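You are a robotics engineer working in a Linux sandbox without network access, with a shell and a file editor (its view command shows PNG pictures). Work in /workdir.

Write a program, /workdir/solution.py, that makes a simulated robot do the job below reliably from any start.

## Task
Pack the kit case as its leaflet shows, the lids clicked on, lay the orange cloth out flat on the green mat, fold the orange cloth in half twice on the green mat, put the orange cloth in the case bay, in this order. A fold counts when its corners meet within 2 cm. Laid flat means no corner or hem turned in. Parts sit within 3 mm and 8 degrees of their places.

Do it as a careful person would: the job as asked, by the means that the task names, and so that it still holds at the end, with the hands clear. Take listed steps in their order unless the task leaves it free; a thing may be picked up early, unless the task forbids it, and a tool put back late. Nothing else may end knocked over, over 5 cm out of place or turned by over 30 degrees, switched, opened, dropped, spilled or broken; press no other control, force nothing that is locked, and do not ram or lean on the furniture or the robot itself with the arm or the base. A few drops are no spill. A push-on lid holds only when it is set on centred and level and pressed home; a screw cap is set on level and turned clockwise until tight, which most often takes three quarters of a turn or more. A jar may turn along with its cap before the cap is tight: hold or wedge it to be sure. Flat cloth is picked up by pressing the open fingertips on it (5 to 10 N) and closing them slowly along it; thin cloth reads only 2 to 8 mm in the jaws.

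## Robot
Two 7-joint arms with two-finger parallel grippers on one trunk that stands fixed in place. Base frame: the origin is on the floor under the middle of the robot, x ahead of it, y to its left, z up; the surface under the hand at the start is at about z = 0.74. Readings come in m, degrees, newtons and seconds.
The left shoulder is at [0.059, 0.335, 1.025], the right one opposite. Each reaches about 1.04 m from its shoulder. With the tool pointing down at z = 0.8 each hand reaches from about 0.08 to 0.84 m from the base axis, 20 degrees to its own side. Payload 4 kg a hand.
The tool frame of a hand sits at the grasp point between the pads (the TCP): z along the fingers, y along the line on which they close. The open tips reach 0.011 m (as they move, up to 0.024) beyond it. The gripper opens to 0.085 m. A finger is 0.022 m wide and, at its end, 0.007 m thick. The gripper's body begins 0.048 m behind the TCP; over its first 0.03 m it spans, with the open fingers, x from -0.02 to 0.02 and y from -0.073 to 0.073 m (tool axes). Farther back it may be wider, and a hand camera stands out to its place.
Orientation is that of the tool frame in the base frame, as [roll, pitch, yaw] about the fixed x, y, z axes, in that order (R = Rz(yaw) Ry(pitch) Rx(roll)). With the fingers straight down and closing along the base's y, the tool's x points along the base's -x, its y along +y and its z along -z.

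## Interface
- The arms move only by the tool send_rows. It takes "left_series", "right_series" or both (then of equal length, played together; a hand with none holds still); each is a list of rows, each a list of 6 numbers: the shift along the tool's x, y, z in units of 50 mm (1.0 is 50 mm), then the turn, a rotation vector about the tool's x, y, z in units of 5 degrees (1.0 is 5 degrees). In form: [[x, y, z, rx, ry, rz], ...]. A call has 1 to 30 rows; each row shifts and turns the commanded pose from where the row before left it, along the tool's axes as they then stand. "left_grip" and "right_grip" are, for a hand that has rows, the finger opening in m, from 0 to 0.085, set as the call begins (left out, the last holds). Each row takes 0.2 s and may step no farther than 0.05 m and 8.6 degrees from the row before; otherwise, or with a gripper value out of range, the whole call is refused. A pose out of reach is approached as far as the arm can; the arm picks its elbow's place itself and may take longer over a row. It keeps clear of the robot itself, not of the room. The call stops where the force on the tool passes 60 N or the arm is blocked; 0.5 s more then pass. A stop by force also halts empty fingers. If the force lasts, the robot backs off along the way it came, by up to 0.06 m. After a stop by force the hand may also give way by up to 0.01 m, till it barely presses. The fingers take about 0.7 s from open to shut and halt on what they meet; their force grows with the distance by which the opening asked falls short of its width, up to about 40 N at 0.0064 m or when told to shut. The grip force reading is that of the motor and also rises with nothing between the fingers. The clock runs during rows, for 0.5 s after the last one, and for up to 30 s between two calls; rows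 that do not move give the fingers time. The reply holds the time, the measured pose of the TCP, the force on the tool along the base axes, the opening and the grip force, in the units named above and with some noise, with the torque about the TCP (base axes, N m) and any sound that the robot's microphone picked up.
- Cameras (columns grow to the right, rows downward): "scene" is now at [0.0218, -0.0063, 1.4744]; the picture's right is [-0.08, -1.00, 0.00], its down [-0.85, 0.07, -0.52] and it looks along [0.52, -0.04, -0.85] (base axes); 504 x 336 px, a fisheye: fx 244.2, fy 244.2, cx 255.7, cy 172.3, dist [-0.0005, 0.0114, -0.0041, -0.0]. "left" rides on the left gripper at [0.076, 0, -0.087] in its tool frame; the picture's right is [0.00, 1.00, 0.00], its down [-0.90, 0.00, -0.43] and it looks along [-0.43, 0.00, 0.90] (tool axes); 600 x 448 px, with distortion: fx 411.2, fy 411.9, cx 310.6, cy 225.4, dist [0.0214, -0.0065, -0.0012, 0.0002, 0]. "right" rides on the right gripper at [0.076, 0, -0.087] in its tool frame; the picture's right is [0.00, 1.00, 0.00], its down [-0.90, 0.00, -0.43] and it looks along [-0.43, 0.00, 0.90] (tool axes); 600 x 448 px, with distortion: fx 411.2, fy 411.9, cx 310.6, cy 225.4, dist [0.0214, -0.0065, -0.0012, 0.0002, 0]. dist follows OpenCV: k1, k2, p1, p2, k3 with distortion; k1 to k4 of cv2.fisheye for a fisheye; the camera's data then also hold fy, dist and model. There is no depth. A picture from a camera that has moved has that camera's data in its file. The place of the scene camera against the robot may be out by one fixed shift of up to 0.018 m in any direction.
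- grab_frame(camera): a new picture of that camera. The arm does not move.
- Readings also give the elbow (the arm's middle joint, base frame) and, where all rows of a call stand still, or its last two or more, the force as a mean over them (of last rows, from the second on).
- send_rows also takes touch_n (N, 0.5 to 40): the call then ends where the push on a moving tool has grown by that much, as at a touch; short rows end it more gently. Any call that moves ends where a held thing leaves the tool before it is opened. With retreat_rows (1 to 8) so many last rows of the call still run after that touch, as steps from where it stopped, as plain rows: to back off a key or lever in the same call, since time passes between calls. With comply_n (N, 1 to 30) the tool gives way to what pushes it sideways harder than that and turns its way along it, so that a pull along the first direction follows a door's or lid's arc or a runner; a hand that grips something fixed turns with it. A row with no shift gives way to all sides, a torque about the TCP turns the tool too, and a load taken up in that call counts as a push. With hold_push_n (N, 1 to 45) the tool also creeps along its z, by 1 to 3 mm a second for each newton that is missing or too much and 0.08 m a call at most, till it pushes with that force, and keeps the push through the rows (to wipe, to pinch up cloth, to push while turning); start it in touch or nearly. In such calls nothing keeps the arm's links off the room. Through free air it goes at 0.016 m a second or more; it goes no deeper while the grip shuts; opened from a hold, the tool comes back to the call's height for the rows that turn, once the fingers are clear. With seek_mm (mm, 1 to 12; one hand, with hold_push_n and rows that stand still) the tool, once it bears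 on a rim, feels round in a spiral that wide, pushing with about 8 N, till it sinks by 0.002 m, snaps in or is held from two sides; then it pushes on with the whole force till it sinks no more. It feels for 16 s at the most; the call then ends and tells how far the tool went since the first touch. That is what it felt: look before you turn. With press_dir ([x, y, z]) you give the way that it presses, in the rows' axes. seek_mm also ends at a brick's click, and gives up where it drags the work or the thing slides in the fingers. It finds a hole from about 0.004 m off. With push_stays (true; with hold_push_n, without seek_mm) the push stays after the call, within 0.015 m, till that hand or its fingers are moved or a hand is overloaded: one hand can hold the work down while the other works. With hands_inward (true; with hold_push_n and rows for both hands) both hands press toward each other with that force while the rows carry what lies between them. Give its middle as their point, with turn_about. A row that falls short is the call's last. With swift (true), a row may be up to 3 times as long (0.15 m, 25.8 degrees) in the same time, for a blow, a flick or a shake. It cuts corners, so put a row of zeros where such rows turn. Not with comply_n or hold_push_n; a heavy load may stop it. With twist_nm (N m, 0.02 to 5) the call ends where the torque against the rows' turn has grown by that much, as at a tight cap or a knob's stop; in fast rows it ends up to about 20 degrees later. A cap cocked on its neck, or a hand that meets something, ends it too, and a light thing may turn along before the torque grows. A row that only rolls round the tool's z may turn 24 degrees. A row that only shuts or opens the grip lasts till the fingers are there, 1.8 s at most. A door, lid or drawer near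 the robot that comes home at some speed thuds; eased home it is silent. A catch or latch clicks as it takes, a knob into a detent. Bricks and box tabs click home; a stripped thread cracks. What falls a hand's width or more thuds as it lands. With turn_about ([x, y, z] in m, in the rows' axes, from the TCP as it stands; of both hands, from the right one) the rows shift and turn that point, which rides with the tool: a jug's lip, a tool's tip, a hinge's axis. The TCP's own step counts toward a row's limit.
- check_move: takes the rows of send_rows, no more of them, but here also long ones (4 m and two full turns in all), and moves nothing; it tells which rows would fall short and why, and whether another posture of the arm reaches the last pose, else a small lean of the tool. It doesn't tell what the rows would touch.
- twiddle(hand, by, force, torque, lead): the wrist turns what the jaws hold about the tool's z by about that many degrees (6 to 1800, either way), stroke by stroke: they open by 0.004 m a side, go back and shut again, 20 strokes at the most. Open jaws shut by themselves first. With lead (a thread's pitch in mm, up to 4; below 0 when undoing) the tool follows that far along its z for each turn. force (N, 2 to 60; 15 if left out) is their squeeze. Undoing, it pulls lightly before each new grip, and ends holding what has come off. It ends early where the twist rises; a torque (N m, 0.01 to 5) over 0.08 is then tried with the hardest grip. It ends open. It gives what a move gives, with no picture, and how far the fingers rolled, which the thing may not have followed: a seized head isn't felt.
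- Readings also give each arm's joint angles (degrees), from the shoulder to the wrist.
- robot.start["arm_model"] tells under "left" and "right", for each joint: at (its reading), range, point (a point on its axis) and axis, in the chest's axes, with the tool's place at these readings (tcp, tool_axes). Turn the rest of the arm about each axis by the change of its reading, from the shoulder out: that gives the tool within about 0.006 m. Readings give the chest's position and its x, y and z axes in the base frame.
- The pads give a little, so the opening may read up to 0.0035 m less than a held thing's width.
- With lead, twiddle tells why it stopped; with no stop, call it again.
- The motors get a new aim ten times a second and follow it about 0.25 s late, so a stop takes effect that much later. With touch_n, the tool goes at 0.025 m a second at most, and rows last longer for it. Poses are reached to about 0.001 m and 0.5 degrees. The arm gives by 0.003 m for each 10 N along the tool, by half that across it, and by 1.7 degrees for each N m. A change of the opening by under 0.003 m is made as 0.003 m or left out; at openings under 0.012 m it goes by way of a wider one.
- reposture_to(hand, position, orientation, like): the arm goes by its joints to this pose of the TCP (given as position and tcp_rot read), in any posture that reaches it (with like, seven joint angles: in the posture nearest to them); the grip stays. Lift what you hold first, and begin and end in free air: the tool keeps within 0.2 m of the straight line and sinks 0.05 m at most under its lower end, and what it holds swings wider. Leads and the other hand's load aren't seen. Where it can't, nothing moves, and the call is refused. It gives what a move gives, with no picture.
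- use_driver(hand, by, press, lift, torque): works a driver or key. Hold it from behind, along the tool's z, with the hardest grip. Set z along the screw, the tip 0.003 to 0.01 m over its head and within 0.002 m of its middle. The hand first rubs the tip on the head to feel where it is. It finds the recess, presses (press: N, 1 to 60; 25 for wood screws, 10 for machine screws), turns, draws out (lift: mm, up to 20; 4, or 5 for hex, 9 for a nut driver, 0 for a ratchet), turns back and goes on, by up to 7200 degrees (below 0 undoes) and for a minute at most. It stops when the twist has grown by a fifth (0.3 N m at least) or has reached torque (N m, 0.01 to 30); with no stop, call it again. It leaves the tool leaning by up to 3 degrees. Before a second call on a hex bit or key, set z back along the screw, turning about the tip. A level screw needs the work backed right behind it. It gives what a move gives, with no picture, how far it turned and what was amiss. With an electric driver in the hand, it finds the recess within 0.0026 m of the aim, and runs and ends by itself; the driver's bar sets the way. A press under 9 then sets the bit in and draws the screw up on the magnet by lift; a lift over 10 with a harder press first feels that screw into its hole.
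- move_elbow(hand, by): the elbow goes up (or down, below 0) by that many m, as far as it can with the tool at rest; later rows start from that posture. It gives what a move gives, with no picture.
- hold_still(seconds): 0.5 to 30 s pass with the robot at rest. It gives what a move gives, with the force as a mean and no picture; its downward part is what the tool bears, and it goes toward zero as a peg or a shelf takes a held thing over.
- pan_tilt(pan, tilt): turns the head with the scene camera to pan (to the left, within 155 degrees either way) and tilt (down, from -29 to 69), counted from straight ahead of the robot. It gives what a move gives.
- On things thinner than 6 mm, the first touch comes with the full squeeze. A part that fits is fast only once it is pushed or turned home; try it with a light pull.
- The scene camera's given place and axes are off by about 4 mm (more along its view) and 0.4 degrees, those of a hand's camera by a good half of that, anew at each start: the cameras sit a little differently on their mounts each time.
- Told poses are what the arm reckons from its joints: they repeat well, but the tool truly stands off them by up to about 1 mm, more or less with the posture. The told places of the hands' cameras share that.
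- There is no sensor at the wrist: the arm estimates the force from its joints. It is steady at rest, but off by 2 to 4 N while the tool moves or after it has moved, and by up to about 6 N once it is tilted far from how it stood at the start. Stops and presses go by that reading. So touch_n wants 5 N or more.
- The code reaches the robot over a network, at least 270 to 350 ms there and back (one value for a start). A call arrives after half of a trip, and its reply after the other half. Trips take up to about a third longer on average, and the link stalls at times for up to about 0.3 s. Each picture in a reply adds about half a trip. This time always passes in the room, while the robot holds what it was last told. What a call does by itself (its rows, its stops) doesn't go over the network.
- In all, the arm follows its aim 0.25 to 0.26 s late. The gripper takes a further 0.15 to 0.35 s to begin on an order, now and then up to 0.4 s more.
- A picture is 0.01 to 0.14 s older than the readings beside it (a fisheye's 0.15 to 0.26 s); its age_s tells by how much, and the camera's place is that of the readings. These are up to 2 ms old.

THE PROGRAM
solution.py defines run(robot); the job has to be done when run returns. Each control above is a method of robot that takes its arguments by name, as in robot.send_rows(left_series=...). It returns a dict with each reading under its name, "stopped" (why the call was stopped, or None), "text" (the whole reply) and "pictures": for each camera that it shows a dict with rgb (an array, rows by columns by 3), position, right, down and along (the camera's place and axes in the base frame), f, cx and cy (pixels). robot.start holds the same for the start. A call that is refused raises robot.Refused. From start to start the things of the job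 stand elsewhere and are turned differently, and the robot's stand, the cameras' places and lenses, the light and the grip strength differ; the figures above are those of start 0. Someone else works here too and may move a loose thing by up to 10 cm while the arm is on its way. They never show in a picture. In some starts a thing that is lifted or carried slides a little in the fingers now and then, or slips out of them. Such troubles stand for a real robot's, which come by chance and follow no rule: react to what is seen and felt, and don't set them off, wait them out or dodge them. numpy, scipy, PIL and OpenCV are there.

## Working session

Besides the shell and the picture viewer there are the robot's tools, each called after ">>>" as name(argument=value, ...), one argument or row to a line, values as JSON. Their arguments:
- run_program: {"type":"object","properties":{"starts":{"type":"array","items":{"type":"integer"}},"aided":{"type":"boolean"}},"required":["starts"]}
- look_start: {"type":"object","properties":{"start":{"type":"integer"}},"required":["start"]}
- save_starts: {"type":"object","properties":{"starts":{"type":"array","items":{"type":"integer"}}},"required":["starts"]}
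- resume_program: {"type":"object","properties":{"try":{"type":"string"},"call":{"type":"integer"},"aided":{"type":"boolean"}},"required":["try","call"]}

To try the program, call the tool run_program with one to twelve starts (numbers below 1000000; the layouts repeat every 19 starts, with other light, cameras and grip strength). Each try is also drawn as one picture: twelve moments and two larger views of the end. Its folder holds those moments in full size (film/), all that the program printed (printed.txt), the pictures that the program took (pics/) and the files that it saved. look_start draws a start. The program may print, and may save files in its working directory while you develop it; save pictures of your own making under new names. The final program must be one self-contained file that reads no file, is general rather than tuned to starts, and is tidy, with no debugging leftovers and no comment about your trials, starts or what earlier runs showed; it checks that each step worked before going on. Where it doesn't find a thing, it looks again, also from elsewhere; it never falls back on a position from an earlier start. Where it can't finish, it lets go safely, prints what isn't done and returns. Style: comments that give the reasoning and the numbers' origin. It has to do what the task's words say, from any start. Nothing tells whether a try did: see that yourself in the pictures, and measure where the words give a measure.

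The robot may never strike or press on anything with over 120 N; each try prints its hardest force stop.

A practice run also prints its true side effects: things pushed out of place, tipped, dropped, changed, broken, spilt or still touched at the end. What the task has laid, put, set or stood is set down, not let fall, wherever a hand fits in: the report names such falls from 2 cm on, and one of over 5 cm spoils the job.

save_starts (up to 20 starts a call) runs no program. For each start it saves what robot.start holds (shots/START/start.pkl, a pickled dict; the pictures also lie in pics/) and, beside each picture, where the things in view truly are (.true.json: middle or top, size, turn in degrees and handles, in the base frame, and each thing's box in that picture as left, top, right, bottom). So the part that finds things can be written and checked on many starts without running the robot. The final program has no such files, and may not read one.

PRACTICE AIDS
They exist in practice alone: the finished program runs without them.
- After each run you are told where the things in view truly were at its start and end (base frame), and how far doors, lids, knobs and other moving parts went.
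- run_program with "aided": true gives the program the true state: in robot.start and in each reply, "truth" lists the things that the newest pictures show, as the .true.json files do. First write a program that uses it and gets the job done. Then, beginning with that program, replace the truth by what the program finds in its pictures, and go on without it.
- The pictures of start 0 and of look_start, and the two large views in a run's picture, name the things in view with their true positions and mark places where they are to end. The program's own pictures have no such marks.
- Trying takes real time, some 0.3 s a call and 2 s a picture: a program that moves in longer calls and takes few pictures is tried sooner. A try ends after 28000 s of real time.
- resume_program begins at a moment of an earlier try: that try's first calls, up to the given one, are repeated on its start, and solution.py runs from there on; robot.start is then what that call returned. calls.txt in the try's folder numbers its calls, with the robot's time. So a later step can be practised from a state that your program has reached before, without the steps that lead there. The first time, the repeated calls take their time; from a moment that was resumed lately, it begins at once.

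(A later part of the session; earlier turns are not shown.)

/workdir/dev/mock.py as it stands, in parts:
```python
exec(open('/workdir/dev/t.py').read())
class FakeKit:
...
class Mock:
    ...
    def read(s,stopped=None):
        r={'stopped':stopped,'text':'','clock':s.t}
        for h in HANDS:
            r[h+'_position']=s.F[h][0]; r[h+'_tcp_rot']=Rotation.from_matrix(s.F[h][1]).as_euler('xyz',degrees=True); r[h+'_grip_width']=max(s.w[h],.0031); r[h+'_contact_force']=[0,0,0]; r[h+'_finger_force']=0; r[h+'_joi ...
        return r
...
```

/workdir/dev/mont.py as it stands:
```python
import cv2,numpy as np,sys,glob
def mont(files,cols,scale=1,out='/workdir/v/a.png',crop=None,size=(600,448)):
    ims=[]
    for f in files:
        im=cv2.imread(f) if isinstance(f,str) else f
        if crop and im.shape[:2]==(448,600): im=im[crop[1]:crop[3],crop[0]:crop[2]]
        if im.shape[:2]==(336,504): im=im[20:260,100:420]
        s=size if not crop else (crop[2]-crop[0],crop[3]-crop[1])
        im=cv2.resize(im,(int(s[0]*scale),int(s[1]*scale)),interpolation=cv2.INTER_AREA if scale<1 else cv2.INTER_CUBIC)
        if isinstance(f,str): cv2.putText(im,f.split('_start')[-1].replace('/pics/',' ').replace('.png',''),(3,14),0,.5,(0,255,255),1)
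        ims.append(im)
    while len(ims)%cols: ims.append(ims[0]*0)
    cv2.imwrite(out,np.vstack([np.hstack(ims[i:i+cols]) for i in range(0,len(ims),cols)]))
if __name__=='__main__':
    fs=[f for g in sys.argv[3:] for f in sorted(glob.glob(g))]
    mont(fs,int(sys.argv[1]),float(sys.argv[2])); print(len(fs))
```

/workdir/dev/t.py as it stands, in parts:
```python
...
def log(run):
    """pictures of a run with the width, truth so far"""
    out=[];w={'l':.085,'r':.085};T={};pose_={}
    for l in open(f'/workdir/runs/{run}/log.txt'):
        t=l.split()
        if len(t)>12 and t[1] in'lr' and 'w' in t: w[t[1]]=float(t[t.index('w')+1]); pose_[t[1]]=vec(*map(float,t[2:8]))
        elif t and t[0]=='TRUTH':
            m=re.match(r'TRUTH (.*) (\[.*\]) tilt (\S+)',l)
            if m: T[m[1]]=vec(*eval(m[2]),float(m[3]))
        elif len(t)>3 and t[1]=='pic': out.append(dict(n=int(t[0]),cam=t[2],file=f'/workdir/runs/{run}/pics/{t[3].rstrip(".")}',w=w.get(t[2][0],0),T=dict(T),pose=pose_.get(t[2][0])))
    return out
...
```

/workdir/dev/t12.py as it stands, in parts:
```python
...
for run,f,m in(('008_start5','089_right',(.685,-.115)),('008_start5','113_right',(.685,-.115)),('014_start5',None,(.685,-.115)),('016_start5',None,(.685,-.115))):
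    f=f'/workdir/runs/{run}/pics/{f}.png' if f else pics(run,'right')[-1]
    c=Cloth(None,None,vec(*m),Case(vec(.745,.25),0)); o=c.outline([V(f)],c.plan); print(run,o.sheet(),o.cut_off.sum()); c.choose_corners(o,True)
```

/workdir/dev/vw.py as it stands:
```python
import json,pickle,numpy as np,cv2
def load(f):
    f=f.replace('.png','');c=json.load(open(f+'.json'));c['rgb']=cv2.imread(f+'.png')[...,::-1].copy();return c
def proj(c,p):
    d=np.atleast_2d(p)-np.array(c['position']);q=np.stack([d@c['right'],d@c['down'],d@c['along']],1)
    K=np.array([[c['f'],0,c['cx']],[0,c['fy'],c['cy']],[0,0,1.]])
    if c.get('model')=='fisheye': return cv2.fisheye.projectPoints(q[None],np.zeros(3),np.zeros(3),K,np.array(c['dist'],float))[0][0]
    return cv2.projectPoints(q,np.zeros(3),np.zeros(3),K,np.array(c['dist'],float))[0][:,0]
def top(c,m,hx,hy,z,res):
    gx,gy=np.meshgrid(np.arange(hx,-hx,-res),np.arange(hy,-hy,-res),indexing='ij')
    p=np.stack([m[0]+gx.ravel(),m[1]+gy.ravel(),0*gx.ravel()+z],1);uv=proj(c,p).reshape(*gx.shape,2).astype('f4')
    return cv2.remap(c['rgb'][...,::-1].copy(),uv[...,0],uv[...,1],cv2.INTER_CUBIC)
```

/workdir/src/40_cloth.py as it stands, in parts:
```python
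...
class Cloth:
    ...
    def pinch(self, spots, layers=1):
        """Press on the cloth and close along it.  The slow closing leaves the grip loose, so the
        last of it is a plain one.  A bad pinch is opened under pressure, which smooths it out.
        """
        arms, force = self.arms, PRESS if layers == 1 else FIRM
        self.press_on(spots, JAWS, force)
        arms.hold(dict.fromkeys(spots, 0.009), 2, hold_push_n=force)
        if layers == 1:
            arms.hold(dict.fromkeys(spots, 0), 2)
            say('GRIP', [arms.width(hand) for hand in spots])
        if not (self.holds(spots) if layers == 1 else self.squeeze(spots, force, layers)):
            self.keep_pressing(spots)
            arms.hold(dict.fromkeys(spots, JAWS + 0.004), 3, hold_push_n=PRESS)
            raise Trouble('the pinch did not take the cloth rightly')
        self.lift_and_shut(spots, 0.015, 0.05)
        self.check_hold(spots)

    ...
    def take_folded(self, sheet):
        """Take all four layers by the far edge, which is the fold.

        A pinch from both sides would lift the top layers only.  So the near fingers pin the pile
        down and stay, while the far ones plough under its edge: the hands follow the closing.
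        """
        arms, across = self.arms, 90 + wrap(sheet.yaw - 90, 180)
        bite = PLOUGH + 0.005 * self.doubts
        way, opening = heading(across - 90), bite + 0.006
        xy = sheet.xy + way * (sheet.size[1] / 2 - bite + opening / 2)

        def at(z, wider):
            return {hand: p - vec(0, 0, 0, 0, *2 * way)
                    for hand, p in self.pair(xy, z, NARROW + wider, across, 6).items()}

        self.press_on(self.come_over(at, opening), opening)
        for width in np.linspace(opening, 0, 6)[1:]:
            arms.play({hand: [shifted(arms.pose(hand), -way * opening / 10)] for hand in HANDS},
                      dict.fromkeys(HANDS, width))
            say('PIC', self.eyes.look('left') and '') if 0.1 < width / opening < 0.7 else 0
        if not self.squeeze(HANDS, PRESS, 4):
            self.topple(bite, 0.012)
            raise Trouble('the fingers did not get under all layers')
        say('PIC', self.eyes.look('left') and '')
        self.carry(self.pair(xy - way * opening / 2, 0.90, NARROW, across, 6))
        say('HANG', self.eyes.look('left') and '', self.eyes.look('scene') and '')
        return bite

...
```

>>> run_program(
  starts=[96,97,98,99,100,101,103,105,106,108,109,111],
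  aided=true,
)

```text
start 96: the program ran to its end; ended at 1049 s after 516 calls; force stops 0; side effects: none; picture: runs/059_start96/film.png
truly, at the start (base frame, m): red parts pot middle [0.459, 0.236, 0.761], turned -97.0 degrees; yellow parts pot middle [0.521, 0.317, 0.761], turned -104.0 degrees; blue parts pot middle [0.539, -0.135, 0.761], turned 137.0 degrees; dark pusher middle [0.54, 0.172, 0.768], turned 139.0 degrees; red pot lid middle [0.592, 0.362, 0.748], turned -6.0 degrees; yellow pot lid middle [0.474, 0.123, 0.748], turned -111.0 degrees; blue pot lid middle [0.44, 0.338, 0.748], turned -35.0 degrees; orange cloth middle [0.678, -0.09, 0.762], its own corners [[0.574, -0.075, 0.741], [0.667, -0.187, 0.741], [0.689, -0.153, 0.741], [0.717, 0.017, 0.741]], 26% lying open; green mat top [0.635, -0.165, 0.74], turned -90.0 degrees; case bay top [0.721, 0.2, 0.746], turned -90.0 degrees; kit case middle [0.695, 0.2, 0.755], turned -90.0 degrees; black lock pack middle [0.595, 0.47, 0.748], turned -86.0 degrees; red lock pack middle [0.705, 0.47, 0.748], turned -93.0 degrees
truly, at the end (base frame, m): red parts pot middle [0.607, 0.284, 0.767], turned -101.0 degrees; yellow parts pot middle [0.607, 0.225, 0.767], turned -180.0 degrees; blue parts pot middle [0.607, 0.164, 0.767], turned 56.0 degrees; dark pusher middle [0.606, 0.109, 0.774], turned 60.0 degrees; red pot lid middle [0.607, 0.284, 0.79], turned -8.0 degrees; yellow pot lid middle [0.607, 0.225, 0.79], turned -114.0 degrees; blue pot lid middle [0.607, 0.164, 0.79], turned -36.0 degrees; orange cloth middle [0.714, 0.205, 0.75], its own corners [[0.654, 0.286, 0.747], [0.664, 0.295, 0.756], [0.649, 0.288, 0.75], [0.648, 0.286, 0.749]], 27% lying open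; green mat top [0.635, -0.165, 0.74], turned -90.0 degrees; case bay top [0.721, 0.2, 0.746], turned -90.0 degrees; black lock pack middle [0.595, 0.47, 0.748], turned -86.0 degrees; brown mailer right front ear middle [0.568, 0.65, 0.741], turned to -0.0 degrees (shut 90.0, open 0.0); red lock pack middle [0.705, 0.47, 0.748], turned -93.0 degrees; brown mailer right inner wall middle [0.655, 0.571, 0.741], turned to 0.0 degrees (shut 90.0, open 0.0); kit case middle [0.695, 0.2, 0.755], turned -90.0 degrees; brown mailer right outer wall middle [0.655, 0.64, 0.741], turned to -0.0 degrees (shut 90.0, open 0.0)
truly, parts that move: brown mailer right front ear turns from 90 (shut) to 0 (open) degrees: -0 at the start, -0 to -0 on the way, -0 at the end; brown mailer right inner wall turns from 90 (shut) to 0 (open) degrees: 0 at the start, 0 to 0 on the way, 0 at the end; brown mailer right outer wall turns from 90 (shut) to 0 (open) degrees: -0 at the start, -0 to -0 on the way, -0 at the end
The kit is packed and the folded cloth lies in the bay.

start 97: the program ran to its end; ended at 855 s after 408 calls; force stops 0; side effects: none; picture: runs/059_start97/film.png
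truly, at the start (base frame, m): red parts pot middle [0.444, 0.209, 0.761], turned -134.0 degrees; yellow parts pot middle [0.456, 0.368, 0.761], turned -91.0 degrees; blue parts pot middle [0.384, 0.01, 0.761], turned 107.0 degrees; dark pusher middle [0.403, 0.077, 0.768], turned 118.0 degrees; red pot lid middle [0.472, 0.296, 0.748], turned -23.0 degrees; yellow pot lid middle [0.366, 0.248, 0.748], turned 4.0 degrees; blue pot lid middle [0.388, 0.324, 0.748], turned -151.0 degrees; orange cloth middle [0.619, -0.134, 0.761], its own corners [[0.522, -0.13, 0.741], [0.595, -0.234, 0.742], [0.745, -0.178, 0.741], [0.64, -0.03, 0.741]], 31% lying open; green mat top [0.585, -0.115, 0.74], turned -90.0 degrees; case bay top [0.671, 0.25, 0.746], turned -90.0 degrees; kit case middle [0.645, 0.25, 0.755], turned -90.0 degrees; black lock pack middle [0.545, 0.52, 0.748], turned -86.0 degrees; red lock pack middle [0.655, 0.52, 0.748], turned -93.0 degrees; blue lock pack middle [0.765, 0.52, 0.748], turned -88.0 degrees; brown mailer right inner wall middle [0.605, 0.621, 0.741], turned to 0.0 degrees (shut 90.0, open 0.0)
truly, at the end (base frame, m): red parts pot middle [0.557, 0.334, 0.767], turned -145.0 degrees; yellow parts pot middle [0.557, 0.274, 0.767], turned 120.0 degrees; blue parts pot middle [0.557, 0.213, 0.767], turned 110.0 degrees; dark pusher middle [0.557, 0.158, 0.774], turned 118.0 degrees; red pot lid middle [0.557, 0.334, 0.79], turned -83.0 degrees; yellow pot lid middle [0.557, 0.274, 0.79], turned 5.0 degrees; blue pot lid middle [0.557, 0.213, 0.79], turned -151.0 degrees; orange cloth middle [0.657, 0.255, 0.75], its own corners [[0.595, 0.34, 0.749], [0.593, 0.336, 0.75], [0.612, 0.344, 0.754], [0.595, 0.34, 0.747]], 27% lying open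; green mat top [0.585, -0.115, 0.74], turned -90.0 degrees; case bay top [0.671, 0.25, 0.746], turned -90.0 degrees; black lock pack middle [0.545, 0.52, 0.748], turned -86.0 degrees; kit case middle [0.645, 0.25, 0.755], turned -90.0 degrees; red lock pack middle [0.655, 0.52, 0.748], turned -93.0 degrees; brown mailer right inner wall middle [0.605, 0.621, 0.741], turned to 0.0 degrees (shut 90.0, open 0.0); clear case lid middle [0.7, -0.472, 0.751], turned -90.0 degrees; brown mailer right front ear middle [0.518, 0.7, 0.741], turned to -0.0 degrees (shut 90.0, open 0.0)
truly, parts that move: brown mailer right inner wall turns from 90 (shut) to 0 (open) degrees: 0 at the start, 0 to 0 on the way, 0 at the end; brown mailer right front ear turns from 90 (shut) to 0 (open) degrees: -0 at the start, -0 to -0 on the way, -0 at the end; brown mailer right outer wall turns from 90 (shut) to 0 (open) degrees: -0 at the start, -0 to -0 on the way, -0 at the end
The kit is packed and the folded cloth lies in the bay.

start 98: the program ran to its end; ended at 918 s after 439 calls; force stops 0; side effects: none; picture: runs/059_start98/film.png
truly, at the start (base frame, m): red parts pot middle [0.339, 0.167, 0.761], turned -70.0 degrees; yellow parts pot middle [0.43, 0.379, 0.761], turned 84.0 degrees; blue parts pot middle [0.43, 0.289, 0.761], turned -102.0 degrees; dark pusher middle [0.52, -0.052, 0.768], turned -13.0 degrees; red pot lid middle [0.346, 0.335, 0.748], turned -114.0 degrees; yellow pot lid middle [0.427, 0.042, 0.748], turned -30.0 degrees; blue pot lid middle [0.421, 0.156, 0.748], turned -41.0 degrees; orange cloth middle [0.583, -0.162, 0.761], its own corners [[0.492, -0.139, 0.741], [0.574, -0.257, 0.741], [0.565, -0.243, 0.743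], [0.627, -0.074, 0.741]], 24% lying open; green mat top [0.535, -0.115, 0.74], turned -90.0 degrees; case bay top [0.621, 0.25, 0.746], turned -90.0 degrees; red lock pack middle [0.605, 0.52, 0.748], turned -93.0 degrees; black lock pack middle [0.495, 0.52, 0.748], turned -86.0 degrees; kit case middle [0.595, 0.25, 0.755], turned -90.0 degrees; blue lock pack middle [0.715, 0.52, 0.748], turned -88.0 degrees; brown mailer right inner wall middle [0.555, 0.621, 0.741], turned to 0.0 degrees (shut 90.0, open 0.0); brown mailer right wall top middle [0.555, 0.655, 0.741], turned to 0.0 degrees (shut 90.0, open 0.0)
truly, at the end (base frame, m): red parts pot middle [0.506, 0.333, 0.767], turned -108.0 degrees; yellow parts pot middle [0.507, 0.273, 0.767], turned 24.0 degrees; blue parts pot middle [0.507, 0.213, 0.767], turned 179.0 degrees; dark pusher middle [0.507, 0.157, 0.774], turned -13.0 degrees; red pot lid middle [0.506, 0.333, 0.79], turned -114.0 degrees; yellow pot lid middle [0.507, 0.273, 0.79], turned -29.0 degrees; blue pot lid middle [0.507, 0.213, 0.79], turned -100.0 degrees; orange cloth middle [0.609, 0.253, 0.75], its own corners [[0.539, 0.331, 0.753], [0.538, 0.327, 0.75], [0.538, 0.334, 0.748], [0.569, 0.34, 0.752]], 27% lying open; green mat top [0.535, -0.115, 0.74], turned -90.0 degrees; case bay top [0.621, 0.249, 0.746], turned -90.0 degrees; black lock pack middle [0.495, 0.52, 0.748], turned -86.0 degrees; red lock pack middle [0.605, 0.52, 0.748], turned -93.0 degrees; kit case middle [0.595, 0.249, 0.755], turned -90.0 degrees; clear case lid middle [0.65, -0.472, 0.751], turned -90.0 degrees; brown mailer right inner wall middle [0.555, 0.621, 0.741], turned to 0.0 degrees (shut 90.0, open 0.0); brown mailer right front ear middle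 [0.468, 0.7, 0.741], turned to -0.0 degrees (shut 90.0, open 0.0)
truly, parts that move: brown mailer right inner wall turns from 90 (shut) to 0 (open) degrees: 0 at the start, 0 to 0 on the way, 0 at the end; brown mailer right wall top turns from 90 (shut) to 0 (open) degrees: 0 at the start, 0 to 0 on the way, 0 at the end; brown mailer right front ear turns from 90 (shut) to 0 (open) degrees: -0 at the start, -0 to -0 on the way, -0 at the end; brown mailer right outer wall turns from 90 (shut) to 0 (open) degrees: -0 at the start, -0 to -0 on the way, -0 at the end
The kit is packed and the folded cloth lies in the bay.

start 99: the program crashed; ended at 960 s after 450 calls; force stops 0; side effects: hk cloth is still touched; picture: runs/059_start99/film.png
truly, at the start (base frame, m): red parts pot middle [0.459, 0.19, 0.761], turned -108.0 degrees; yellow parts pot middle [0.466, 0.29, 0.761], turned -105.0 degrees; blue parts pot middle [0.456, -0.017, 0.761], turned -108.0 degrees; dark pusher middle [0.463, 0.077, 0.768], turned -17.0 degrees; red pot lid middle [0.379, 0.254, 0.748], turned -28.0 degrees; yellow pot lid middle [0.386, 0.129, 0.748], turned -156.0 degrees; blue pot lid middle [0.376, 0.056, 0.748], turned 79.0 degrees; orange cloth middle [0.66, -0.12, 0.759], its own corners [[0.573, -0.099, 0.741], [0.646, -0.211, 0.741], [0.643, -0.194, 0.743], [0.71, -0.046, 0.741]], 26% lying open; green mat top [0.585, -0.165, 0.74], turned -90.0 degrees; case bay top [0.671, 0.2, 0.746], turned -90.0 degrees; kit case middle [0.645, 0.2, 0.755], turned -90.0 degrees
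truly, at the end (base frame, m): red parts pot middle [0.557, 0.284, 0.767], turned -178.0 degrees; yellow parts pot middle [0.557, 0.224, 0.767], turned -164.0 degrees; blue parts pot middle [0.557, 0.164, 0.767], turned -107.0 degrees; dark pusher middle [0.557, 0.109, 0.774], turned 2.0 degrees; red pot lid middle [0.557, 0.284, 0.79], turned -68.0 degrees; yellow pot lid middle [0.557, 0.224, 0.79], turned -156.0 degrees; blue pot lid middle [0.557, 0.164, 0.79], turned 89.0 degrees; orange cloth middle [0.448, -0.089, 0.746], its own corners [[0.387, -0.007, 0.749], [0.386, -0.01, 0.744], [0.403, 0.003, 0.742], [0.408, 0.0, 0.746]], 26% lying open; case bay top [0.671, 0.2, 0.746], turned -90.0 degrees; kit case middle [0.645, 0.2, 0.755], turned -90.0 degrees; clear case lid middle [0.7, -0.522, 0.751], turned -90.0 degrees; kit leaflet middle [0.908, 0.125, 0.873], turned -99.0 degrees
truly, parts that move: brown mailer right inner wall turns from 90 (shut) to 0 (open) degrees: 0 at the start, 0 to 0 on the way, 0 at the end; brown mailer right front ear turns from 90 (shut) to 0 (open) degrees: -0 at the start, -0 to -0 on the way, -0 at the end; brown mailer right wall top turns from 90 (shut) to 0 (open) degrees: 0 at the start, 0 to 0 on the way, 0 at the end; brown mailer right outer wall turns from 90 (shut) to 0 (open) degrees: -0 at the start, -0 to -0 on the way, -0 at the end
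time

start 100: the program ran to its end; ended at 780 s after 381 calls; force stops 0; side effects: none; picture: runs/059_start100/film.png
truly, at the start (base frame, m): red parts pot middle [0.583, 0.152, 0.761], turned -104.0 degrees; yellow parts pot middle [0.534, 0.376, 0.761], turned -85.0 degrees; blue parts pot middle [0.524, 0.077, 0.761], turned -17.0 degrees; dark pusher middle [0.479, 0.346, 0.768], turned 2.0 degrees; red pot lid middle [0.492, 0.286, 0.748], turned -84.0 degrees; yellow pot lid middle [0.511, 0.184, 0.748], turned -67.0 degrees; blue pot lid middle [0.573, 0.295, 0.748], turned 71.0 degrees; orange cloth middle [0.77, -0.131, 0.759], its own corners [[0.653, -0.098, 0.761], [0.715, -0.223, 0.741], [0.755, -0.194, 0.741], [0.842, -0.071, 0.741]], 27% lying open; green mat top [0.685, -0.115, 0.74], turned -90.0 degrees; case bay top [0.771, 0.25, 0.746], turned -90.0 degrees; black lock pack middle [0.645, 0.52, 0.748], turned -86.0 degrees; kit case middle [0.745, 0.25, 0.755], turned -90.0 degrees; red lock pack middle [0.755, 0.52, 0.748], turned -93.0 degrees; brown mailer right inner wall middle [0.705, 0.621, 0.741], turned to 0.0 degrees (shut 90.0, open 0.0); brown mailer right wall top middle [0.705, 0.655, 0.741], turned to 0.0 degrees (shut 90.0, open 0.0)
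truly, at the end (base frame, m): red parts pot middle [0.657, 0.334, 0.767], turned 176.0 degrees; yellow parts pot middle [0.657, 0.274, 0.767], turned -64.0 degrees; blue parts pot middle [0.657, 0.214, 0.767], turned -15.0 degrees; dark pusher middle [0.656, 0.158, 0.774], turned 3.0 degrees; red pot lid middle [0.657, 0.334, 0.79], turned -134.0 degrees; yellow pot lid middle [0.657, 0.274, 0.79], turned -66.0 degrees; blue pot lid middle [0.657, 0.214, 0.79], turned 1.0 degrees; orange cloth middle [0.765, 0.254, 0.75], its own corners [[0.715, 0.346, 0.75], [0.704, 0.334, 0.747], [0.701, 0.336, 0.749], [0.698, 0.332, 0.749]], 27% lying open; green mat top [0.685, -0.115, 0.74], turned -90.0 degrees; case bay top [0.771, 0.25, 0.746], turned -90.0 degrees; black lock pack middle [0.645, 0.52, 0.748], turned -86.0 degrees
truly, parts that move: brown mailer right inner wall turns from 90 (shut) to 0 (open) degrees: 0 at the start, 0 to 0 on the way, 0 at the end; brown mailer right wall top turns from 90 (shut) to 0 (open) degrees: 0 at the start, 0 to 0 on the way, 0 at the end; brown mailer right outer wall turns from 90 (shut) to 0 (open) degrees: -0 at the start, -0 to -0 on the way, -0 at the end; brown mailer right front ear turns from 90 (shut) to 0 (open) degrees: -0 at the start, -0 to -0 on the way, -0 at the end
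The kit is packed and the folded cloth lies in the bay.

start 101: the program crashed; ended at 777 s after 368 calls; force stops 0; side effects: none; picture: runs/059_start101/film.png
truly, at the start (base frame, m): red parts pot middle [0.398, 0.006, 0.761], turned -145.0 degrees; yellow parts pot middle [0.391, 0.237, 0.761], turned 176.0 degrees; blue parts pot middle [0.344, 0.091, 0.761], turned 164.0 degrees; dark pusher middle [0.392, 0.162, 0.768], turned -1.0 degrees; red pot lid middle [0.389, -0.186, 0.748], turned -10.0 degrees; yellow pot lid middle [0.321, 0.017, 0.748], turned 40.0 degrees; blue pot lid middle [0.491, -0.167, 0.748], turned -27.0 degrees; orange cloth middle [0.637, -0.227, 0.763], its own corners [[0.562, -0.205, 0.741], [0.634, -0.327, 0.742], [0.649, -0.297, 0.746], [0.637, -0.131, 0.741]], 23% lying open; green mat top [0.535, -0.265, 0.74], turned -90.0 degrees; case bay top [0.621, 0.1, 0.746], turned -90.0 degrees; kit case middle [0.595, 0.1, 0.755], turned -90.0 degrees
truly, at the end (base frame, m): red parts pot middle [0.507, 0.184, 0.767], turned 176.0 degrees; yellow parts pot middle [0.507, 0.124, 0.767], turned 177.0 degrees; blue parts pot middle [0.506, 0.063, 0.767], turned 163.0 degrees; dark pusher middle [0.506, 0.007, 0.774], turned 0.0 degrees; red pot lid middle [0.507, 0.184, 0.79], turned -9.0 degrees; yellow pot lid middle [0.507, 0.124, 0.79], turned 41.0 degrees; blue pot lid middle [0.506, 0.063, 0.79], turned -27.0 degrees; orange cloth middle [0.382, -0.214, 0.746], its own corners [[0.339, -0.107, 0.742], [0.338, -0.111, 0.741], [0.267, -0.228, 0.737], [0.266, -0.222, 0.744]], 33% lying open; green mat top [0.535, -0.265, 0.74], turned -90.0 degrees; case bay top [0.621, 0.1, 0.746], turned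 -90.0 degrees; black lock pack middle [0.495, 0.37, 0.748], turned -86.0 degrees; brown mailer right front ear middle [0.468, 0.55, 0.741], turned to -0.0 degrees (shut 90.0, open 0.0); brown mailer right inner wall middle [0.555, 0.471, 0.741], turned to 0.0 degrees (shut 90.0, open 0.0); red lock pack middle [0.605, 0.37, 0.748], turned -93.0 degrees; brown mailer right outer wall middle [0.555, 0.54, 0.741], turned to -0.0 degrees (shut 90.0, open 0.0); brown mailer front wall middle [0.467, 0.66, 0.741], turned to 0.0 degrees (shut 90.0, open 0.0)
truly, parts that move: brown mailer right front ear turns from 90 (shut) to 0 (open) degrees: -0 at the start, -0 to -0 on the way, -0 at the end; brown mailer right inner wall turns from 90 (shut) to 0 (open) degrees: 0 at the start, 0 to 0 on the way, 0 at the end; brown mailer right wall top turns from 90 (shut) to 0 (open) degrees: 0 at the start, 0 to 0 on the way, 0 at the end; brown mailer right outer wall turns from 90 (shut) to 0 (open) degrees: -0 at the start, -0 to -0 on the way, -0 at the end; brown mailer front wall turns from 90 (shut) to 0 (open) degrees: 0 at the start, 0 to 0 on the way, 0 at the end
dev stop

start 103: the program crashed; ended at 795 s after 392 calls; force stops 0; side effects: none; picture: runs/059_start103/film.png
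truly, at the start (base frame, m): red parts pot middle [0.55, 0.191, 0.761], turned 74.0 degrees; yellow parts pot middle [0.62, 0.412, 0.761], turned -90.0 degrees; blue parts pot middle [0.57, 0.268, 0.761], turned -81.0 degrees; dark pusher middle [0.541, 0.055, 0.768], turned -33.0 degrees; red pot lid middle [0.48, 0.248, 0.748], turned -89.0 degrees; yellow pot lid middle [0.563, -0.034, 0.748], turned 91.0 degrees; blue pot lid middle [0.516, 0.36, 0.748], turned -11.0 degrees; orange cloth middle [0.766, -0.139, 0.759], its own corners [[0.676, -0.127, 0.742], [0.764, -0.216, 0.741], [0.766, -0.217, 0.747], [0.796, -0.054, 0.751]], 25% lying open; green mat top [0.685, -0.115, 0.74], turned -90.0 degrees; case bay top [0.771, 0.25, 0.746], turned -90.0 degrees; black lock pack middle [0.645, 0.52, 0.748], turned -86.0 degrees; kit case middle [0.745, 0.25, 0.755], turned -90.0 degrees; red lock pack middle [0.755, 0.52, 0.748], turned -93.0 degrees; brown mailer right inner wall middle [0.705, 0.621, 0.741], turned to 0.0 degrees (shut 90.0, open 0.0); brown mailer right wall top middle [0.705, 0.655, 0.741], turned to 0.0 degrees (shut 90.0, open 0.0); brown mailer right front ear middle [0.618, 0.7, 0.741], turned to -0.0 degrees (shut 90.0, open 0.0)
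truly, at the end (base frame, m): red parts pot middle [0.658, 0.334, 0.767], turned 45.0 degrees; yellow parts pot middle [0.658, 0.275, 0.767], turned -90.0 degrees; blue parts pot middle [0.657, 0.214, 0.767], turned -141.0 degrees; dark pusher middle [0.657, 0.159, 0.774], turned -32.0 degrees; red pot lid middle [0.658, 0.334, 0.79], turned -90.0 degrees; yellow pot lid middle [0.658, 0.275, 0.79], turned 91.0 degrees; blue pot lid middle [0.657, 0.214, 0.79], turned -11.0 degrees; orange cloth middle [0.767, 0.25, 0.751], its own corners [[0.706, 0.335, 0.747], [0.698, 0.311, 0.751], [0.693, 0.325, 0.749], [0.693, 0.328, 0.747]], 26% lying open; green mat top [0.685, -0.115, 0.74], turned -90.0 degrees; case bay top [0.772, 0.25, 0.746], turned -90.0 degrees; kit case middle [0.746, 0.25, 0.755], turned -90.0 degrees; kit leaflet middle [1.044, 0.174, 0.873], turned -94.0 degrees; red lock pack middle [0.755, 0.52, 0.748], turned -93.0 degrees; black lock pack middle [0.645, 0.52, 0.748], turned -86.0 degrees
truly, parts that move: brown mailer right inner wall turns from 90 (shut) to 0 (open) degrees: 0 at the start, 0 to 0 on the way, 0 at the end; brown mailer right wall top turns from 90 (shut) to 0 (open) degrees: 0 at the start, 0 to 0 on the way, 0 at the end; brown mailer right front ear turns from 90 (shut) to 0 (open) degrees: -0 at the start, -0 to -0 on the way, -0 at the end; brown mailer right outer wall turns from 90 (shut) to 0 (open) degrees: -0 at the start, -0 to -0 on the way, -0 at the end
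dev stop

start 105: the program crashed; ended at 828 s after 416 calls; force stops 0; side effects: none; picture: runs/059_start105/film.png
truly, at the start (base frame, m): red parts pot middle [0.501, 0.344, 0.761], turned 167.0 degrees; yellow parts pot middle [0.581, 0.328, 0.761], turned -54.0 degrees; blue parts pot middle [0.531, 0.121, 0.761], turned 151.0 degrees; dark pusher middle [0.574, 0.45, 0.768], turned 124.0 degrees; red pot lid middle [0.501, 0.418, 0.748], turned 157.0 degrees; yellow pot lid middle [0.497, 0.251, 0.748], turned 17.0 degrees; blue pot lid middle [0.651, 0.46, 0.748], turned -105.0 degrees; orange cloth middle [0.694, -0.091, 0.763], its own corners [[0.611, -0.086, 0.741], [0.68, -0.179, 0.742], [0.699, -0.135, 0.758], [0.721, 0.024, 0.741]], 24% lying open; green mat top [0.685, -0.065, 0.74], turned -90.0 degrees; case bay top [0.771, 0.3, 0.746], turned -90.0 degrees; black lock pack middle [0.645, 0.57, 0.748], turned -86.0 degrees; kit case middle [0.745, 0.3, 0.755], turned -90.0 degrees; red lock pack middle [0.755, 0.57, 0.748], turned -93.0 degrees; brown mailer right inner wall middle [0.705, 0.671, 0.741], turned to 0.0 degrees (shut 90.0, open 0.0)
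truly, at the end (base frame, m): red parts pot middle [0.657, 0.384, 0.767], turned 138.0 degrees; yellow parts pot middle [0.657, 0.324, 0.767], turned -134.0 degrees; blue parts pot middle [0.657, 0.263, 0.767], turned 151.0 degrees; dark pusher middle [0.657, 0.208, 0.774], turned 125.0 degrees; red pot lid middle [0.657, 0.384, 0.79], turned 167.0 degrees; yellow pot lid middle [0.657, 0.324, 0.79], turned 18.0 degrees; blue pot lid middle [0.657, 0.263, 0.79], turned -134.0 degrees; orange cloth middle [0.521, 0.001, 0.744], its own corners [[0.473, 0.091, 0.742], [0.455, 0.079, 0.743], [0.444, 0.072, 0.745], [0.444, 0.071, 0.748]], 27% lying open; green mat top [0.685, -0.065, 0.74], turned -90.0 degrees; case bay top [0.771, 0.3, 0.746], turned -90.0 degrees; black lock pack middle [0.645, 0.57, 0.748], turned -86.0 degrees; kit case middle [0.745, 0.3, 0.755], turned -90.0 degrees
truly, parts that move: brown mailer right inner wall turns from 90 (shut) to 0 (open) degrees: 0 at the start, 0 to 0 on the way, 0 at the end; brown mailer right front ear turns from 90 (shut) to 0 (open) degrees: -0 at the start, -0 to -0 on the way, -0 at the end; brown mailer right outer wall turns from 90 (shut) to 0 (open) degrees: -0 at the start, -0 to -0 on the way, -0 at the end
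dev stop

start 106: the program crashed; ended at 707 s after 347 calls; force stops 1, the hardest at 60 N; side effects: none; picture: runs/059_start106/film.png
truly, at the start (base frame, m): red parts pot middle [0.528, 0.214, 0.761], turned 57.0 degrees; yellow parts pot middle [0.546, 0.348, 0.761], turned -93.0 degrees; blue parts pot middle [0.58, 0.284, 0.761], turned -90.0 degrees; dark pusher middle [0.566, 0.15, 0.768], turned 63.0 degrees; red pot lid middle [0.47, 0.31, 0.748], turned -169.0 degrees; yellow pot lid middle [0.526, 0.034, 0.748], turned 76.0 degrees; blue pot lid middle [0.473, 0.395, 0.748], turned -108.0 degrees; orange cloth middle [0.778, -0.089, 0.761], its own corners [[0.681, -0.073, 0.759], [0.744, -0.186, 0.742], [0.75, -0.146, 0.745], [0.816, 0.002, 0.741]], 22% lying open; green mat top [0.685, -0.115, 0.74], turned -90.0 degrees; case bay top [0.771, 0.25, 0.746], turned -90.0 degrees; kit case middle [0.745, 0.25, 0.755], turned -90.0 degrees; black lock pack middle [0.645, 0.52, 0.748], turned -86.0 degrees
truly, at the end (base frame, m): red parts pot middle [0.657, 0.334, 0.767], turned 55.0 degrees; yellow parts pot middle [0.657, 0.274, 0.767], turned -126.0 degrees; blue parts pot middle [0.657, 0.214, 0.767], turned -167.0 degrees; dark pusher middle [0.656, 0.158, 0.774], turned 24.0 degrees; red pot lid middle [0.657, 0.334, 0.79], turned -171.0 degrees; yellow pot lid middle [0.657, 0.274, 0.79], turned 75.0 degrees; blue pot lid middle [0.657, 0.214, 0.79], turned -108.0 degrees; orange cloth middle [0.659, -0.112, 0.743], its own corners [[0.544, -0.026, 0.744], [0.766, -0.032, 0.747], [0.783, -0.033, 0.741], [0.545, -0.026, 0.742]], 47% lying open; green mat top [0.685, -0.115, 0.74], turned -90.0 degrees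; case bay top [0.772, 0.25, 0.746], turned -90.0 degrees; black lock pack middle [0.645, 0.52, 0.748], turned -86.0 degrees
truly, parts that move: brown mailer right inner wall turns from 90 (shut) to 0 (open) degrees: 0 at the start, 0 to 0 on the way, 0 at the end; brown mailer right outer wall turns from 90 (shut) to 0 (open) degrees: -0 at the start, -0 to -0 on the way, -0 at the end; brown mailer right front ear turns from 90 (shut) to 0 (open) degrees: -0 at the start, -0 to -0 on the way, -0 at the end
dev stop

start 108: the program crashed; ended at 784 s after 398 calls; force stops 0; side effects: none; picture: runs/059_start108/film.png
truly, at the start (base frame, m): red parts pot middle [0.445, 0.154, 0.761], turned 53.0 degrees; yellow parts pot middle [0.406, 0.244, 0.761], turned -89.0 degrees; blue parts pot middle [0.482, 0.238, 0.761], turned -89.0 degrees; dark pusher middle [0.48, 0.338, 0.768], turned -28.0 degrees; red pot lid middle [0.592, -0.058, 0.748], turned -176.0 degrees; yellow pot lid middle [0.353, 0.153, 0.748], turned 109.0 degrees; blue pot lid middle [0.387, 0.311, 0.748], turned -96.0 degrees; orange cloth middle [0.694, -0.17, 0.763], its own corners [[0.611, -0.155, 0.762], [0.691, -0.261, 0.741], [0.688, -0.256, 0.743], [0.726, -0.082, 0.741]], 22% lying open; green mat top [0.585, -0.165, 0.74], turned -90.0 degrees; case bay top [0.671, 0.2, 0.746], turned -90.0 degrees; kit case middle [0.645, 0.2, 0.755], turned -90.0 degrees; black lock pack middle [0.545, 0.47, 0.748], turned -86.0 degrees; red lock pack middle [0.655, 0.47, 0.748], turned -93.0 degrees
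truly, at the end (base frame, m): red parts pot middle [0.557, 0.285, 0.767], turned 21.0 degrees; yellow parts pot middle [0.557, 0.225, 0.767], turned -128.0 degrees; blue parts pot middle [0.559, 0.165, 0.77], turned -170.0 degrees; dark pusher middle [0.556, 0.109, 0.774], turned -47.0 degrees; red pot lid middle [0.557, 0.285, 0.79], turned -174.0 degrees; yellow pot lid middle [0.557, 0.225, 0.79], turned 110.0 degrees; blue pot lid middle [0.563, 0.165, 0.793], turned -96.0 degrees; orange cloth middle [0.646, 0.184, 0.755], its own corners [[0.577, 0.199, 0.81], [0.582, 0.201, 0.816], [0.635, 0.301, 0.747], [0.579, 0.261, 0.769]], 28% lying open; green mat top [0.585, -0.165, 0.74], turned -90.0 degrees; case bay top [0.672, 0.2, 0.746], turned -90.0 degrees; kit case middle [0.646, 0.2, 0.755], turned -90.0 degrees; clear case lid middle [0.7, -0.522, 0.751], turned -90.0 degrees; red lock pack middle [0.655, 0.47, 0.748], turned -93.0 degrees; black lock pack middle [0.545, 0.47, 0.748], turned -86.0 degrees; kit leaflet middle [0.957, 0.078, 0.873], turned -77.0 degrees
truly, parts that move: brown mailer right inner wall turns from 90 (shut) to 0 (open) degrees: 0 at the start, 0 to 0 on the way, 0 at the end; brown mailer right front ear turns from 90 (shut) to 0 (open) degrees: -0 at the start, -0 to -0 on the way, -0 at the end; brown mailer right wall top turns from 90 (shut) to 0 (open) degrees: 0 at the start, 0 to 0 on the way, 0 at the end; brown mailer right outer wall turns from 90 (shut) to 0 (open) degrees: -0 at the start, -0 to -0 on the way, -0 at the end
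dev stop

start 109: the program ran to its end; ended at 859 s after 423 calls; force stops 0; side effects: none; picture: runs/059_start109/film.png
truly, at the start (base frame, m): red parts pot middle [0.546, 0.016, 0.761], turned 26.0 degrees; yellow parts pot middle [0.515, 0.383, 0.761], turned 28.0 degrees; blue parts pot middle [0.488, 0.189, 0.761], turned -4.0 degrees; dark pusher middle [0.514, 0.112, 0.768], turned -163.0 degrees; red pot lid middle [0.513, 0.291, 0.748], turned -97.0 degrees; yellow pot lid middle [0.443, 0.102, 0.748], turned 98.0 degrees; blue pot lid middle [0.443, 0.263, 0.748], turned 155.0 degrees; orange cloth middle [0.706, -0.116, 0.756], its own corners [[0.621, -0.074, 0.741], [0.638, -0.213, 0.741], [0.804, -0.212, 0.741], [0.744, -0.051, 0.741]], 38% lying open; green mat top [0.635, -0.115, 0.74], turned -90.0 degrees; case bay top [0.721, 0.25, 0.746], turned -90.0 degrees; kit case middle [0.695, 0.25, 0.755], turned -90.0 degrees; black lock pack middle [0.595, 0.52, 0.748], turned -86.0 degrees; red lock pack middle [0.705, 0.52, 0.748], turned -93.0 degrees
truly, at the end (base frame, m): red parts pot middle [0.607, 0.334, 0.767], turned 23.0 degrees; yellow parts pot middle [0.607, 0.274, 0.767], turned 11.0 degrees; blue parts pot middle [0.607, 0.214, 0.767], turned -19.0 degrees; dark pusher middle [0.607, 0.158, 0.774], turned -153.0 degrees; red pot lid middle [0.607, 0.334, 0.79], turned -142.0 degrees; yellow pot lid middle [0.607, 0.274, 0.79], turned 35.0 degrees; blue pot lid middle [0.607, 0.214, 0.79], turned 154.0 degrees; orange cloth middle [0.707, 0.256, 0.75], its own corners [[0.662, 0.347, 0.752], [0.654, 0.34, 0.747], [0.651, 0.344, 0.749], [0.647, 0.339, 0.761]], 26% lying open; green mat top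 [0.635, -0.115, 0.74], turned -90.0 degrees; case bay top [0.722, 0.25, 0.746], turned -90.0 degrees; black lock pack middle [0.595, 0.52, 0.748], turned -86.0 degrees; kit case middle [0.696, 0.25, 0.755], turned -90.0 degrees; red lock pack middle [0.705, 0.52, 0.748], turned -93.0 degrees; brown mailer right inner wall middle [0.655, 0.621, 0.741], turned to 0.0 degrees (shut 90.0, open 0.0); brown mailer right front ear middle [0.568, 0.7, 0.741], turned to -0.0 degrees (shut 90.0, open 0.0)
truly, parts that move: brown mailer right inner wall turns from 90 (shut) to 0 (open) degrees: 0 at the start, 0 to 0 on the way, 0 at the end; brown mailer right front ear turns from 90 (shut) to 0 (open) degrees: -0 at the start, -0 to -0 on the way, -0 at the end; brown mailer right outer wall turns from 90 (shut) to 0 (open) degrees: -0 at the start, -0 to -0 on the way, -0 at the end
The kit is packed and the folded cloth lies in the bay.

start 111: the program crashed; ended at 940 s after 470 calls; force stops 0; side effects: none; picture: runs/059_start111/film.png
truly, at the start (base frame, m): red parts pot middle [0.418, 0.069, 0.761], turned -151.0 degrees; yellow parts pot middle [0.426, 0.285, 0.761], turned -107.0 degrees; blue parts pot middle [0.341, 0.042, 0.761], turned -133.0 degrees; dark pusher middle [0.381, -0.141, 0.768], turned -29.0 degrees; red pot lid middle [0.409, 0.162, 0.748], turned -96.0 degrees; yellow pot lid middle [0.331, 0.185, 0.748], turned -166.0 degrees; blue pot lid middle [0.347, 0.278, 0.748], turned -87.0 degrees; orange cloth middle [0.598, -0.152, 0.764], its own corners [[0.536, -0.119, 0.742], [0.585, -0.244, 0.741], [0.595, -0.187, 0.751], [0.615, -0.056, 0.741]], 22% lying open; green mat top [0.535, -0.215, 0.74],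 turned -90.0 degrees; case bay top [0.621, 0.15, 0.746], turned -90.0 degrees; kit case middle [0.595, 0.15, 0.755], turned -90.0 degrees; black lock pack middle [0.495, 0.42, 0.748], turned -86.0 degrees; red lock pack middle [0.605, 0.42, 0.748], turned -93.0 degrees; blue lock pack middle [0.715, 0.42, 0.748], turned -88.0 degrees; clear case lid middle [0.65, -0.572, 0.751], turned -90.0 degrees; brown mailer right inner wall middle [0.555, 0.521, 0.741], turned to 0.0 degrees (shut 90.0, open 0.0)
truly, at the end (base frame, m): red parts pot middle [0.507, 0.234, 0.767], turned 151.0 degrees; yellow parts pot middle [0.507, 0.175, 0.767], turned -161.0 degrees; blue parts pot middle [0.506, 0.114, 0.767], turned -131.0 degrees; dark pusher middle [0.506, 0.059, 0.774], turned -27.0 degrees; red pot lid middle [0.507, 0.234, 0.79], turned -147.0 degrees; yellow pot lid middle [0.507, 0.175, 0.79], turned -168.0 degrees; blue pot lid middle [0.506, 0.114, 0.79], turned -87.0 degrees; orange cloth middle [0.599, 0.133, 0.754], its own corners [[0.538, 0.229, 0.747], [0.539, 0.211, 0.75], [0.533, 0.15, 0.8], [0.521, 0.144, 0.795]], 27% lying open; green mat top [0.535, -0.215, 0.74], turned -90.0 degrees; case bay top [0.621, 0.15, 0.746], turned -90.0 degrees; kit case middle [0.595, 0.15, 0.755], turned -90.0 degrees; clear case lid middle [0.65, -0.572, 0.751], turned -90.0 degrees; kit leaflet middle [0.894, 0.088, 0.873], turned -81.0 degrees; red lock pack middle [0.605, 0.42, 0.748], turned -93.0 degrees; black lock pack middle [0.495, 0.42, 0.748], turned -86.0 degrees
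truly, parts that move: brown mailer right inner wall turns from 90 (shut) to 0 (open) degrees: 0 at the start, 0 to 0 on the way, 0 at the end; brown mailer right front ear turns from 90 (shut) to 0 (open) degrees: -0 at the start, -0 to -0 on the way, -0 at the end; brown mailer right outer wall turns from 90 (shut) to 0 (open) degrees: -0 at the start, -0 to -0 on the way, -0 at the end
dev stop
```

```bash
cd /workdir; python dev/sum.py 059 | sed 's/the pinch did not take the cloth rightly/pinch/g; s/the fingers did not get under all layers/plough/g' | cut -c1-520; python dev/off.py 059 | awk '$2>230' | grep -v " F1 " | cut -c5-150; for s in 96 97 98 99 100 101 103 105 106 108 109 111; do echo $s $(grep -h "GRIP" runs/059_start$s/log.txt | grep , | cut -c6- | tr -d ' ' | sed 's/0\.0//g'); done
```

```text
100 0.27 LAY143 0.68 0.69 0.72 0.74 [244:1.01 z8 f8] [268:0.51 F1 3,16] [279:0.51 F1 4,16] <290:pinch> [295:0.50 F1 4,15] <307:pinch> [312:0.49 F1 4,15] [334:0.26 F2 7] [369:BAY F2 22]
101 0.21 LAY106 0.61 0.62 0.64 0.64 0.82 0.82 [268:1.01 z1 f3] [279:1.00 z1 f3] <291:stopped in row 2 (left hand): the held thing left the tool; th> 0.92 [308:1.01 z1 f4] [332:0.51 F1 2,5] [343:0.51 F1 2,3] 0.31 redo
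103 0.25 LAY218 0.47 LAY138 0.73 0.74 0.84 0.84 [270:1.00 z2 f5] [281:0.99 z2 f6] [305:0.49 F1 3,4] [316:0.50 F1 2,4] <327:pinch> [332:0.49 F1 25,3] [354:0.26 F2 21] [392:BAY F2 26] fetch
105 0.24 LAY137 0.53 LAY95 0.63 0.63 0.65 0.65 0.76 0.75 [292:1.00 z7 f6] [303:0.99 z7 f8] [325:0.50 F1 5,4] [336:0.50 F1 4,4] [359:0.26 F2 12] <384:plough> [388:0.26 F2 13] <410:plough> [416:0.27 F2 36] redo
106 <57:the fingers met something on their way to the yellow pot> 0.20 LAY97 0.43 LAY82 0.65 0.63 0.87 0.87 [284:1.01 z2 f7] [308:0.51 F1 3,5] [319:0.51 F1 2,5] <330:pinch> [335:0.50 F1 2,10] <343:stopped in row 7 (right hand): the force on the tool passed it> [347:0.47 F1 2,18] redo
108 0.21 LAY110 0.35 LAY93 0.86 0.89 [241:0.99 z2 f4] [252:1.00 z2 f5] [274:0.51 F1 2,2] [285:0.51 F1 2,3] [307:0.26 F2 15] <329:plough> [335:0.26 F2 19] <357:plough> [363:0.27 F2 37] [398:BAY F2 133] fetch
109 <94:the fingers met something on their way to the red lid> <132:stopped in row 3 (left hand): the held thing left the tool; th> PRESS ('yellow', 'lid') 0.1 True 0.38 LAY114 0.60 0.60 0.61 0.61 0.82 0.82 [310:1.01 z1 f4] [321:1.01 z1 f3] [343:0.51 F1 3,3] [354:0.51 F1 2,4] [376:0.26 F2 19] [411:BAY F2 19]
111 0.21 LAY99 0.56 0.64 0.73 0.72 0.82 0.83 [263:1.00 z20 f8] [274:0.99 z20 f10] <286:stopped in row 2 (right hand): the held thing left the tool; t> 0.91 [303:1.01 z20 f8] [327:0.50 F1 7,17] [338:0.51 F1 8,17] <349:pinch> [354:0.50 F1 13,12] [379:0.26 F2 22] <401:plough> [407:0.26 F2 21] <429:plough> [435:0.26 F2 21] [470:BAY F2 99] fetch
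96 <42:the red pot is not in the jaws> 0.25 <209:the left hand did not get its corner> 0.29 LAY142 0.60 0.65 0.73 0.73 [293:1.00 z6 f4] [304:1.00 z6 f4] <316:stopped in row 2 (left hand): the held thing left the tool; th> 0.91 0.89 0.89 0.93 0.93 [381:0.97 z6 f6] [392:0.96 z5 f10] [416:0.50 F1 8,9] [427:0.51 F1 8,9] <438:pinch> [443:0.50 F1 4,8] [466:0.26 F2 19] [504:BAY F2 20]
97 <107:the yellow lid is not in the jaws> 0.29 LAY120 0.64 0.63 0.67 0.66 0.83 0.82 [295:1.01 z9 f4] [306:1.01 z9 f5] [328:0.51 F1 2,3] [339:0.51 F1 2,2] [361:0.27 F2 26] [396:BAY F2 21]
98 0.23 LAY157 0.27 LAY159 0.28 LAY193 0.37 LAY189 0.78 0.83 0.83 [308:0.99 z1 f7] [319:0.97 z2 f13] [343:0.51 F1 17,20] [354:0.52 F1 17,21] <365:pinch> [370:0.50 F1 17,12] [392:0.26 F2 22] [427:BAY F2 34]
99 <91:the red lid is not in the jaws> 0.25 LAY131 0.23 LAY119 0.20 LAY108 0.23 LAY302 0.52 LAY197 0.79 0.81 0.84 0.84 [371:1.00 z4 f5] [382:1.01 z4 f5] [404:0.51 F1 10,8] [415:0.51 F1 11,8] <426:pinch> [431:0.50 F1 10,11] <449: time up>
start100 334 F2 size [178. 131.] flaw 6 0:(2,3,z6) 3:(4,1,z3) 1:(4,8,z1) 2:(2,4,z2)
start100 369 BAY size [179. 129.] flaw 12 0:(17,14,z4) 2:(3,4,z3) 3:(0,0,z3) 1:(6,2,z1)
start103 354 F2 size [185. 129.] flaw 8 0:(-3,15,z1) 3:(7,1,z1) 1:(11,6,z6) 2:(11,0,z2)
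start103 392 BAY size [170. 129.] flaw 9 1:(5,0,z5) 2:(0,14,z3) 0:(13,24,z1) 3:(0,17,z1)
start105 359 F2 size [179. 131.] flaw 5 0:(3,8,z8) 3:(7,1,z7) 1:(1,10,z2) 2:(7,-0,z4)
start105 388 F2 size [179. 129.] flaw 5 0:(3,8,z8) 3:(8,0,z6) 1:(3,10,z2) 2:(8,-2,z4)
start105 416 F2 size [181. 136.] flaw 8 0:(-6,31,z2) 3:(10,-1,z8) 1:(4,11,z3) 2:(9,-0,z5)
start108 307 F2 size [178. 133.] flaw 9 0:(1,6,z1) 3:(-1,11,z1) 1:(5,-2,z5) 2:(-2,7,z5)
start108 335 F2 size [177. 134.] flaw 10 0:(2,5,z1) 3:(1,10,z1) 1:(7,-3,z5) 2:(-4,12,z4)
start108 363 F2 size [183. 135.] flaw 10 0:(9,3,z1) 3:(6,8,z1) 1:(12,-4,z5) 2:(-8,27,z1)
start108 398 BAY size [172. 135.] flaw 18 1:(5,2,z70) 0:(0,0,z64) 3:(2,62,z23) 2:(58,102,z1)
start109 376 F2 size [178. 134.] flaw 10 0:(1,10,z8) 3:(6,1,z12) 1:(3,16,z1) 2:(-0,6,z2)
start109 411 BAY size [175. 131.] flaw 5 3:(0,0,z15) 0:(15,8,z6) 2:(4,5,z3) 1:(7,1,z1)
start111 379 F2 size [178. 132.] flaw 8 0:(-5,18,z1) 3:(4,0,z5) 1:(9,4,z8) 2:(4,-1,z7)
start111 407 F2 size [178. 133.] flaw 8 0:(-3,15,z1) 3:(6,-3,z5) 1:(6,8,z8) 2:(5,-3,z7)
start111 435 F2 size [178. 133.] flaw 9 0:(-3,15,z1) 3:(6,-3,z5) 1:(3,9,z8) 2:(6,-4,z7)
start111 470 BAY size [170. 141.] flaw 21 2:(12,6,z54) 3:(0,0,z49) 1:(18,67,z4) 0:(17,85,z1)
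start96 466 F2 size [179. 133.] flaw 6 0:(2,7,z1) 3:(5,2,z2) 1:(-3,15,z10) 2:(5,-1,z3)
start96 504 BAY size [174. 129.] flaw 6 1:(16,9,z10) 2:(1,2,z4) 3:(0,0,z3) 0:(6,0,z1)
start97 361 F2 size [182. 133.] flaw 7 0:(5,3,z2) 3:(6,5,z1) 1:(8,-0,z3) 2:(-4,23,z6)
start97 396 BAY size [176. 127.] flaw 5 2:(19,8,z8) 1:(0,0,z4) 0:(2,4,z3) 3:(2,4,z1)
start98 392 F2 size [178. 133.] flaw 6 0:(6,4,z7) 3:(-1,25,z7) 1:(8,6,z3) 2:(5,7,z1)
start98 427 BAY size [174. 134.] flaw 9 0:(1,4,z7) 3:(31,13,z6) 1:(0,0,z4) 2:(0,7,z2)
start99 260 F2 size [208. 103.] flaw 33 0:(93,49,z1) 3:(27,-20,z1) 1:(-0,40,z1) 2:(51,17,z25)
96 [076,023] [023,085] [029,036] [043,036] [072,04]
97 [022,022] [044,037] [089,033]
98 [064,024] [024,024] [04,035] [035,033]
99 [029,024] [024,029] [048,031]
100 [029,029] [029,045] [029,038] [051,045] [032,045]
101 [085,023] [088,029] [032,032]
103 [056,024] [024,032] [04,032] [056,061]
105 [028,028] [036,044] [02,056] [024,1]
106 [024,088] [028,043]
108 [024,024] [031,037] [,037] [,037] [024,031]
109 [023,023] [032,043] [043,041]
111 [023,088] [023,056] [029,04] [043,068] [023,04] [023,04] [023,036]
```

```bash
cd /workdir; cat > dev/pl.py <<'EOF'
# plough pictures of runs: the 3 steps, the grip, the hang, the bay
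exec(open('/workdir/dev/t.py').read())
ims=[]
for run in sys.argv[1:]:
    L=open(f'/workdir/runs/{run}/log.txt').read().split('\n'); F=[]
    for i,l in enumerate(L):
        if l.startswith('PIC'): F.append(L[i-1].split()[3])
        if l.startswith('HANG'): F.append(L[i-2].split()[3])
    for f in F[-5:]:
        im=cv2.imread(f'/workdir/runs/{run}/pics/{f}.png')[130:400,175:445]; im=np.clip(im*(245/np.percentile(im,99)),0,255).astype(np.uint8)
        im=cv2.resize(im,(240,240),interpolation=cv2.INTER_AREA); cv2.putText(im,run[9:]+' '+f[:3],(3,14),0,.5,(0,255,255),1); ims.append(im)
mont(ims,5,1,size=(240,240))
EOF
python dev/pl.py 059_start{96,100,97,109,98}
```

```text
(no output)
```

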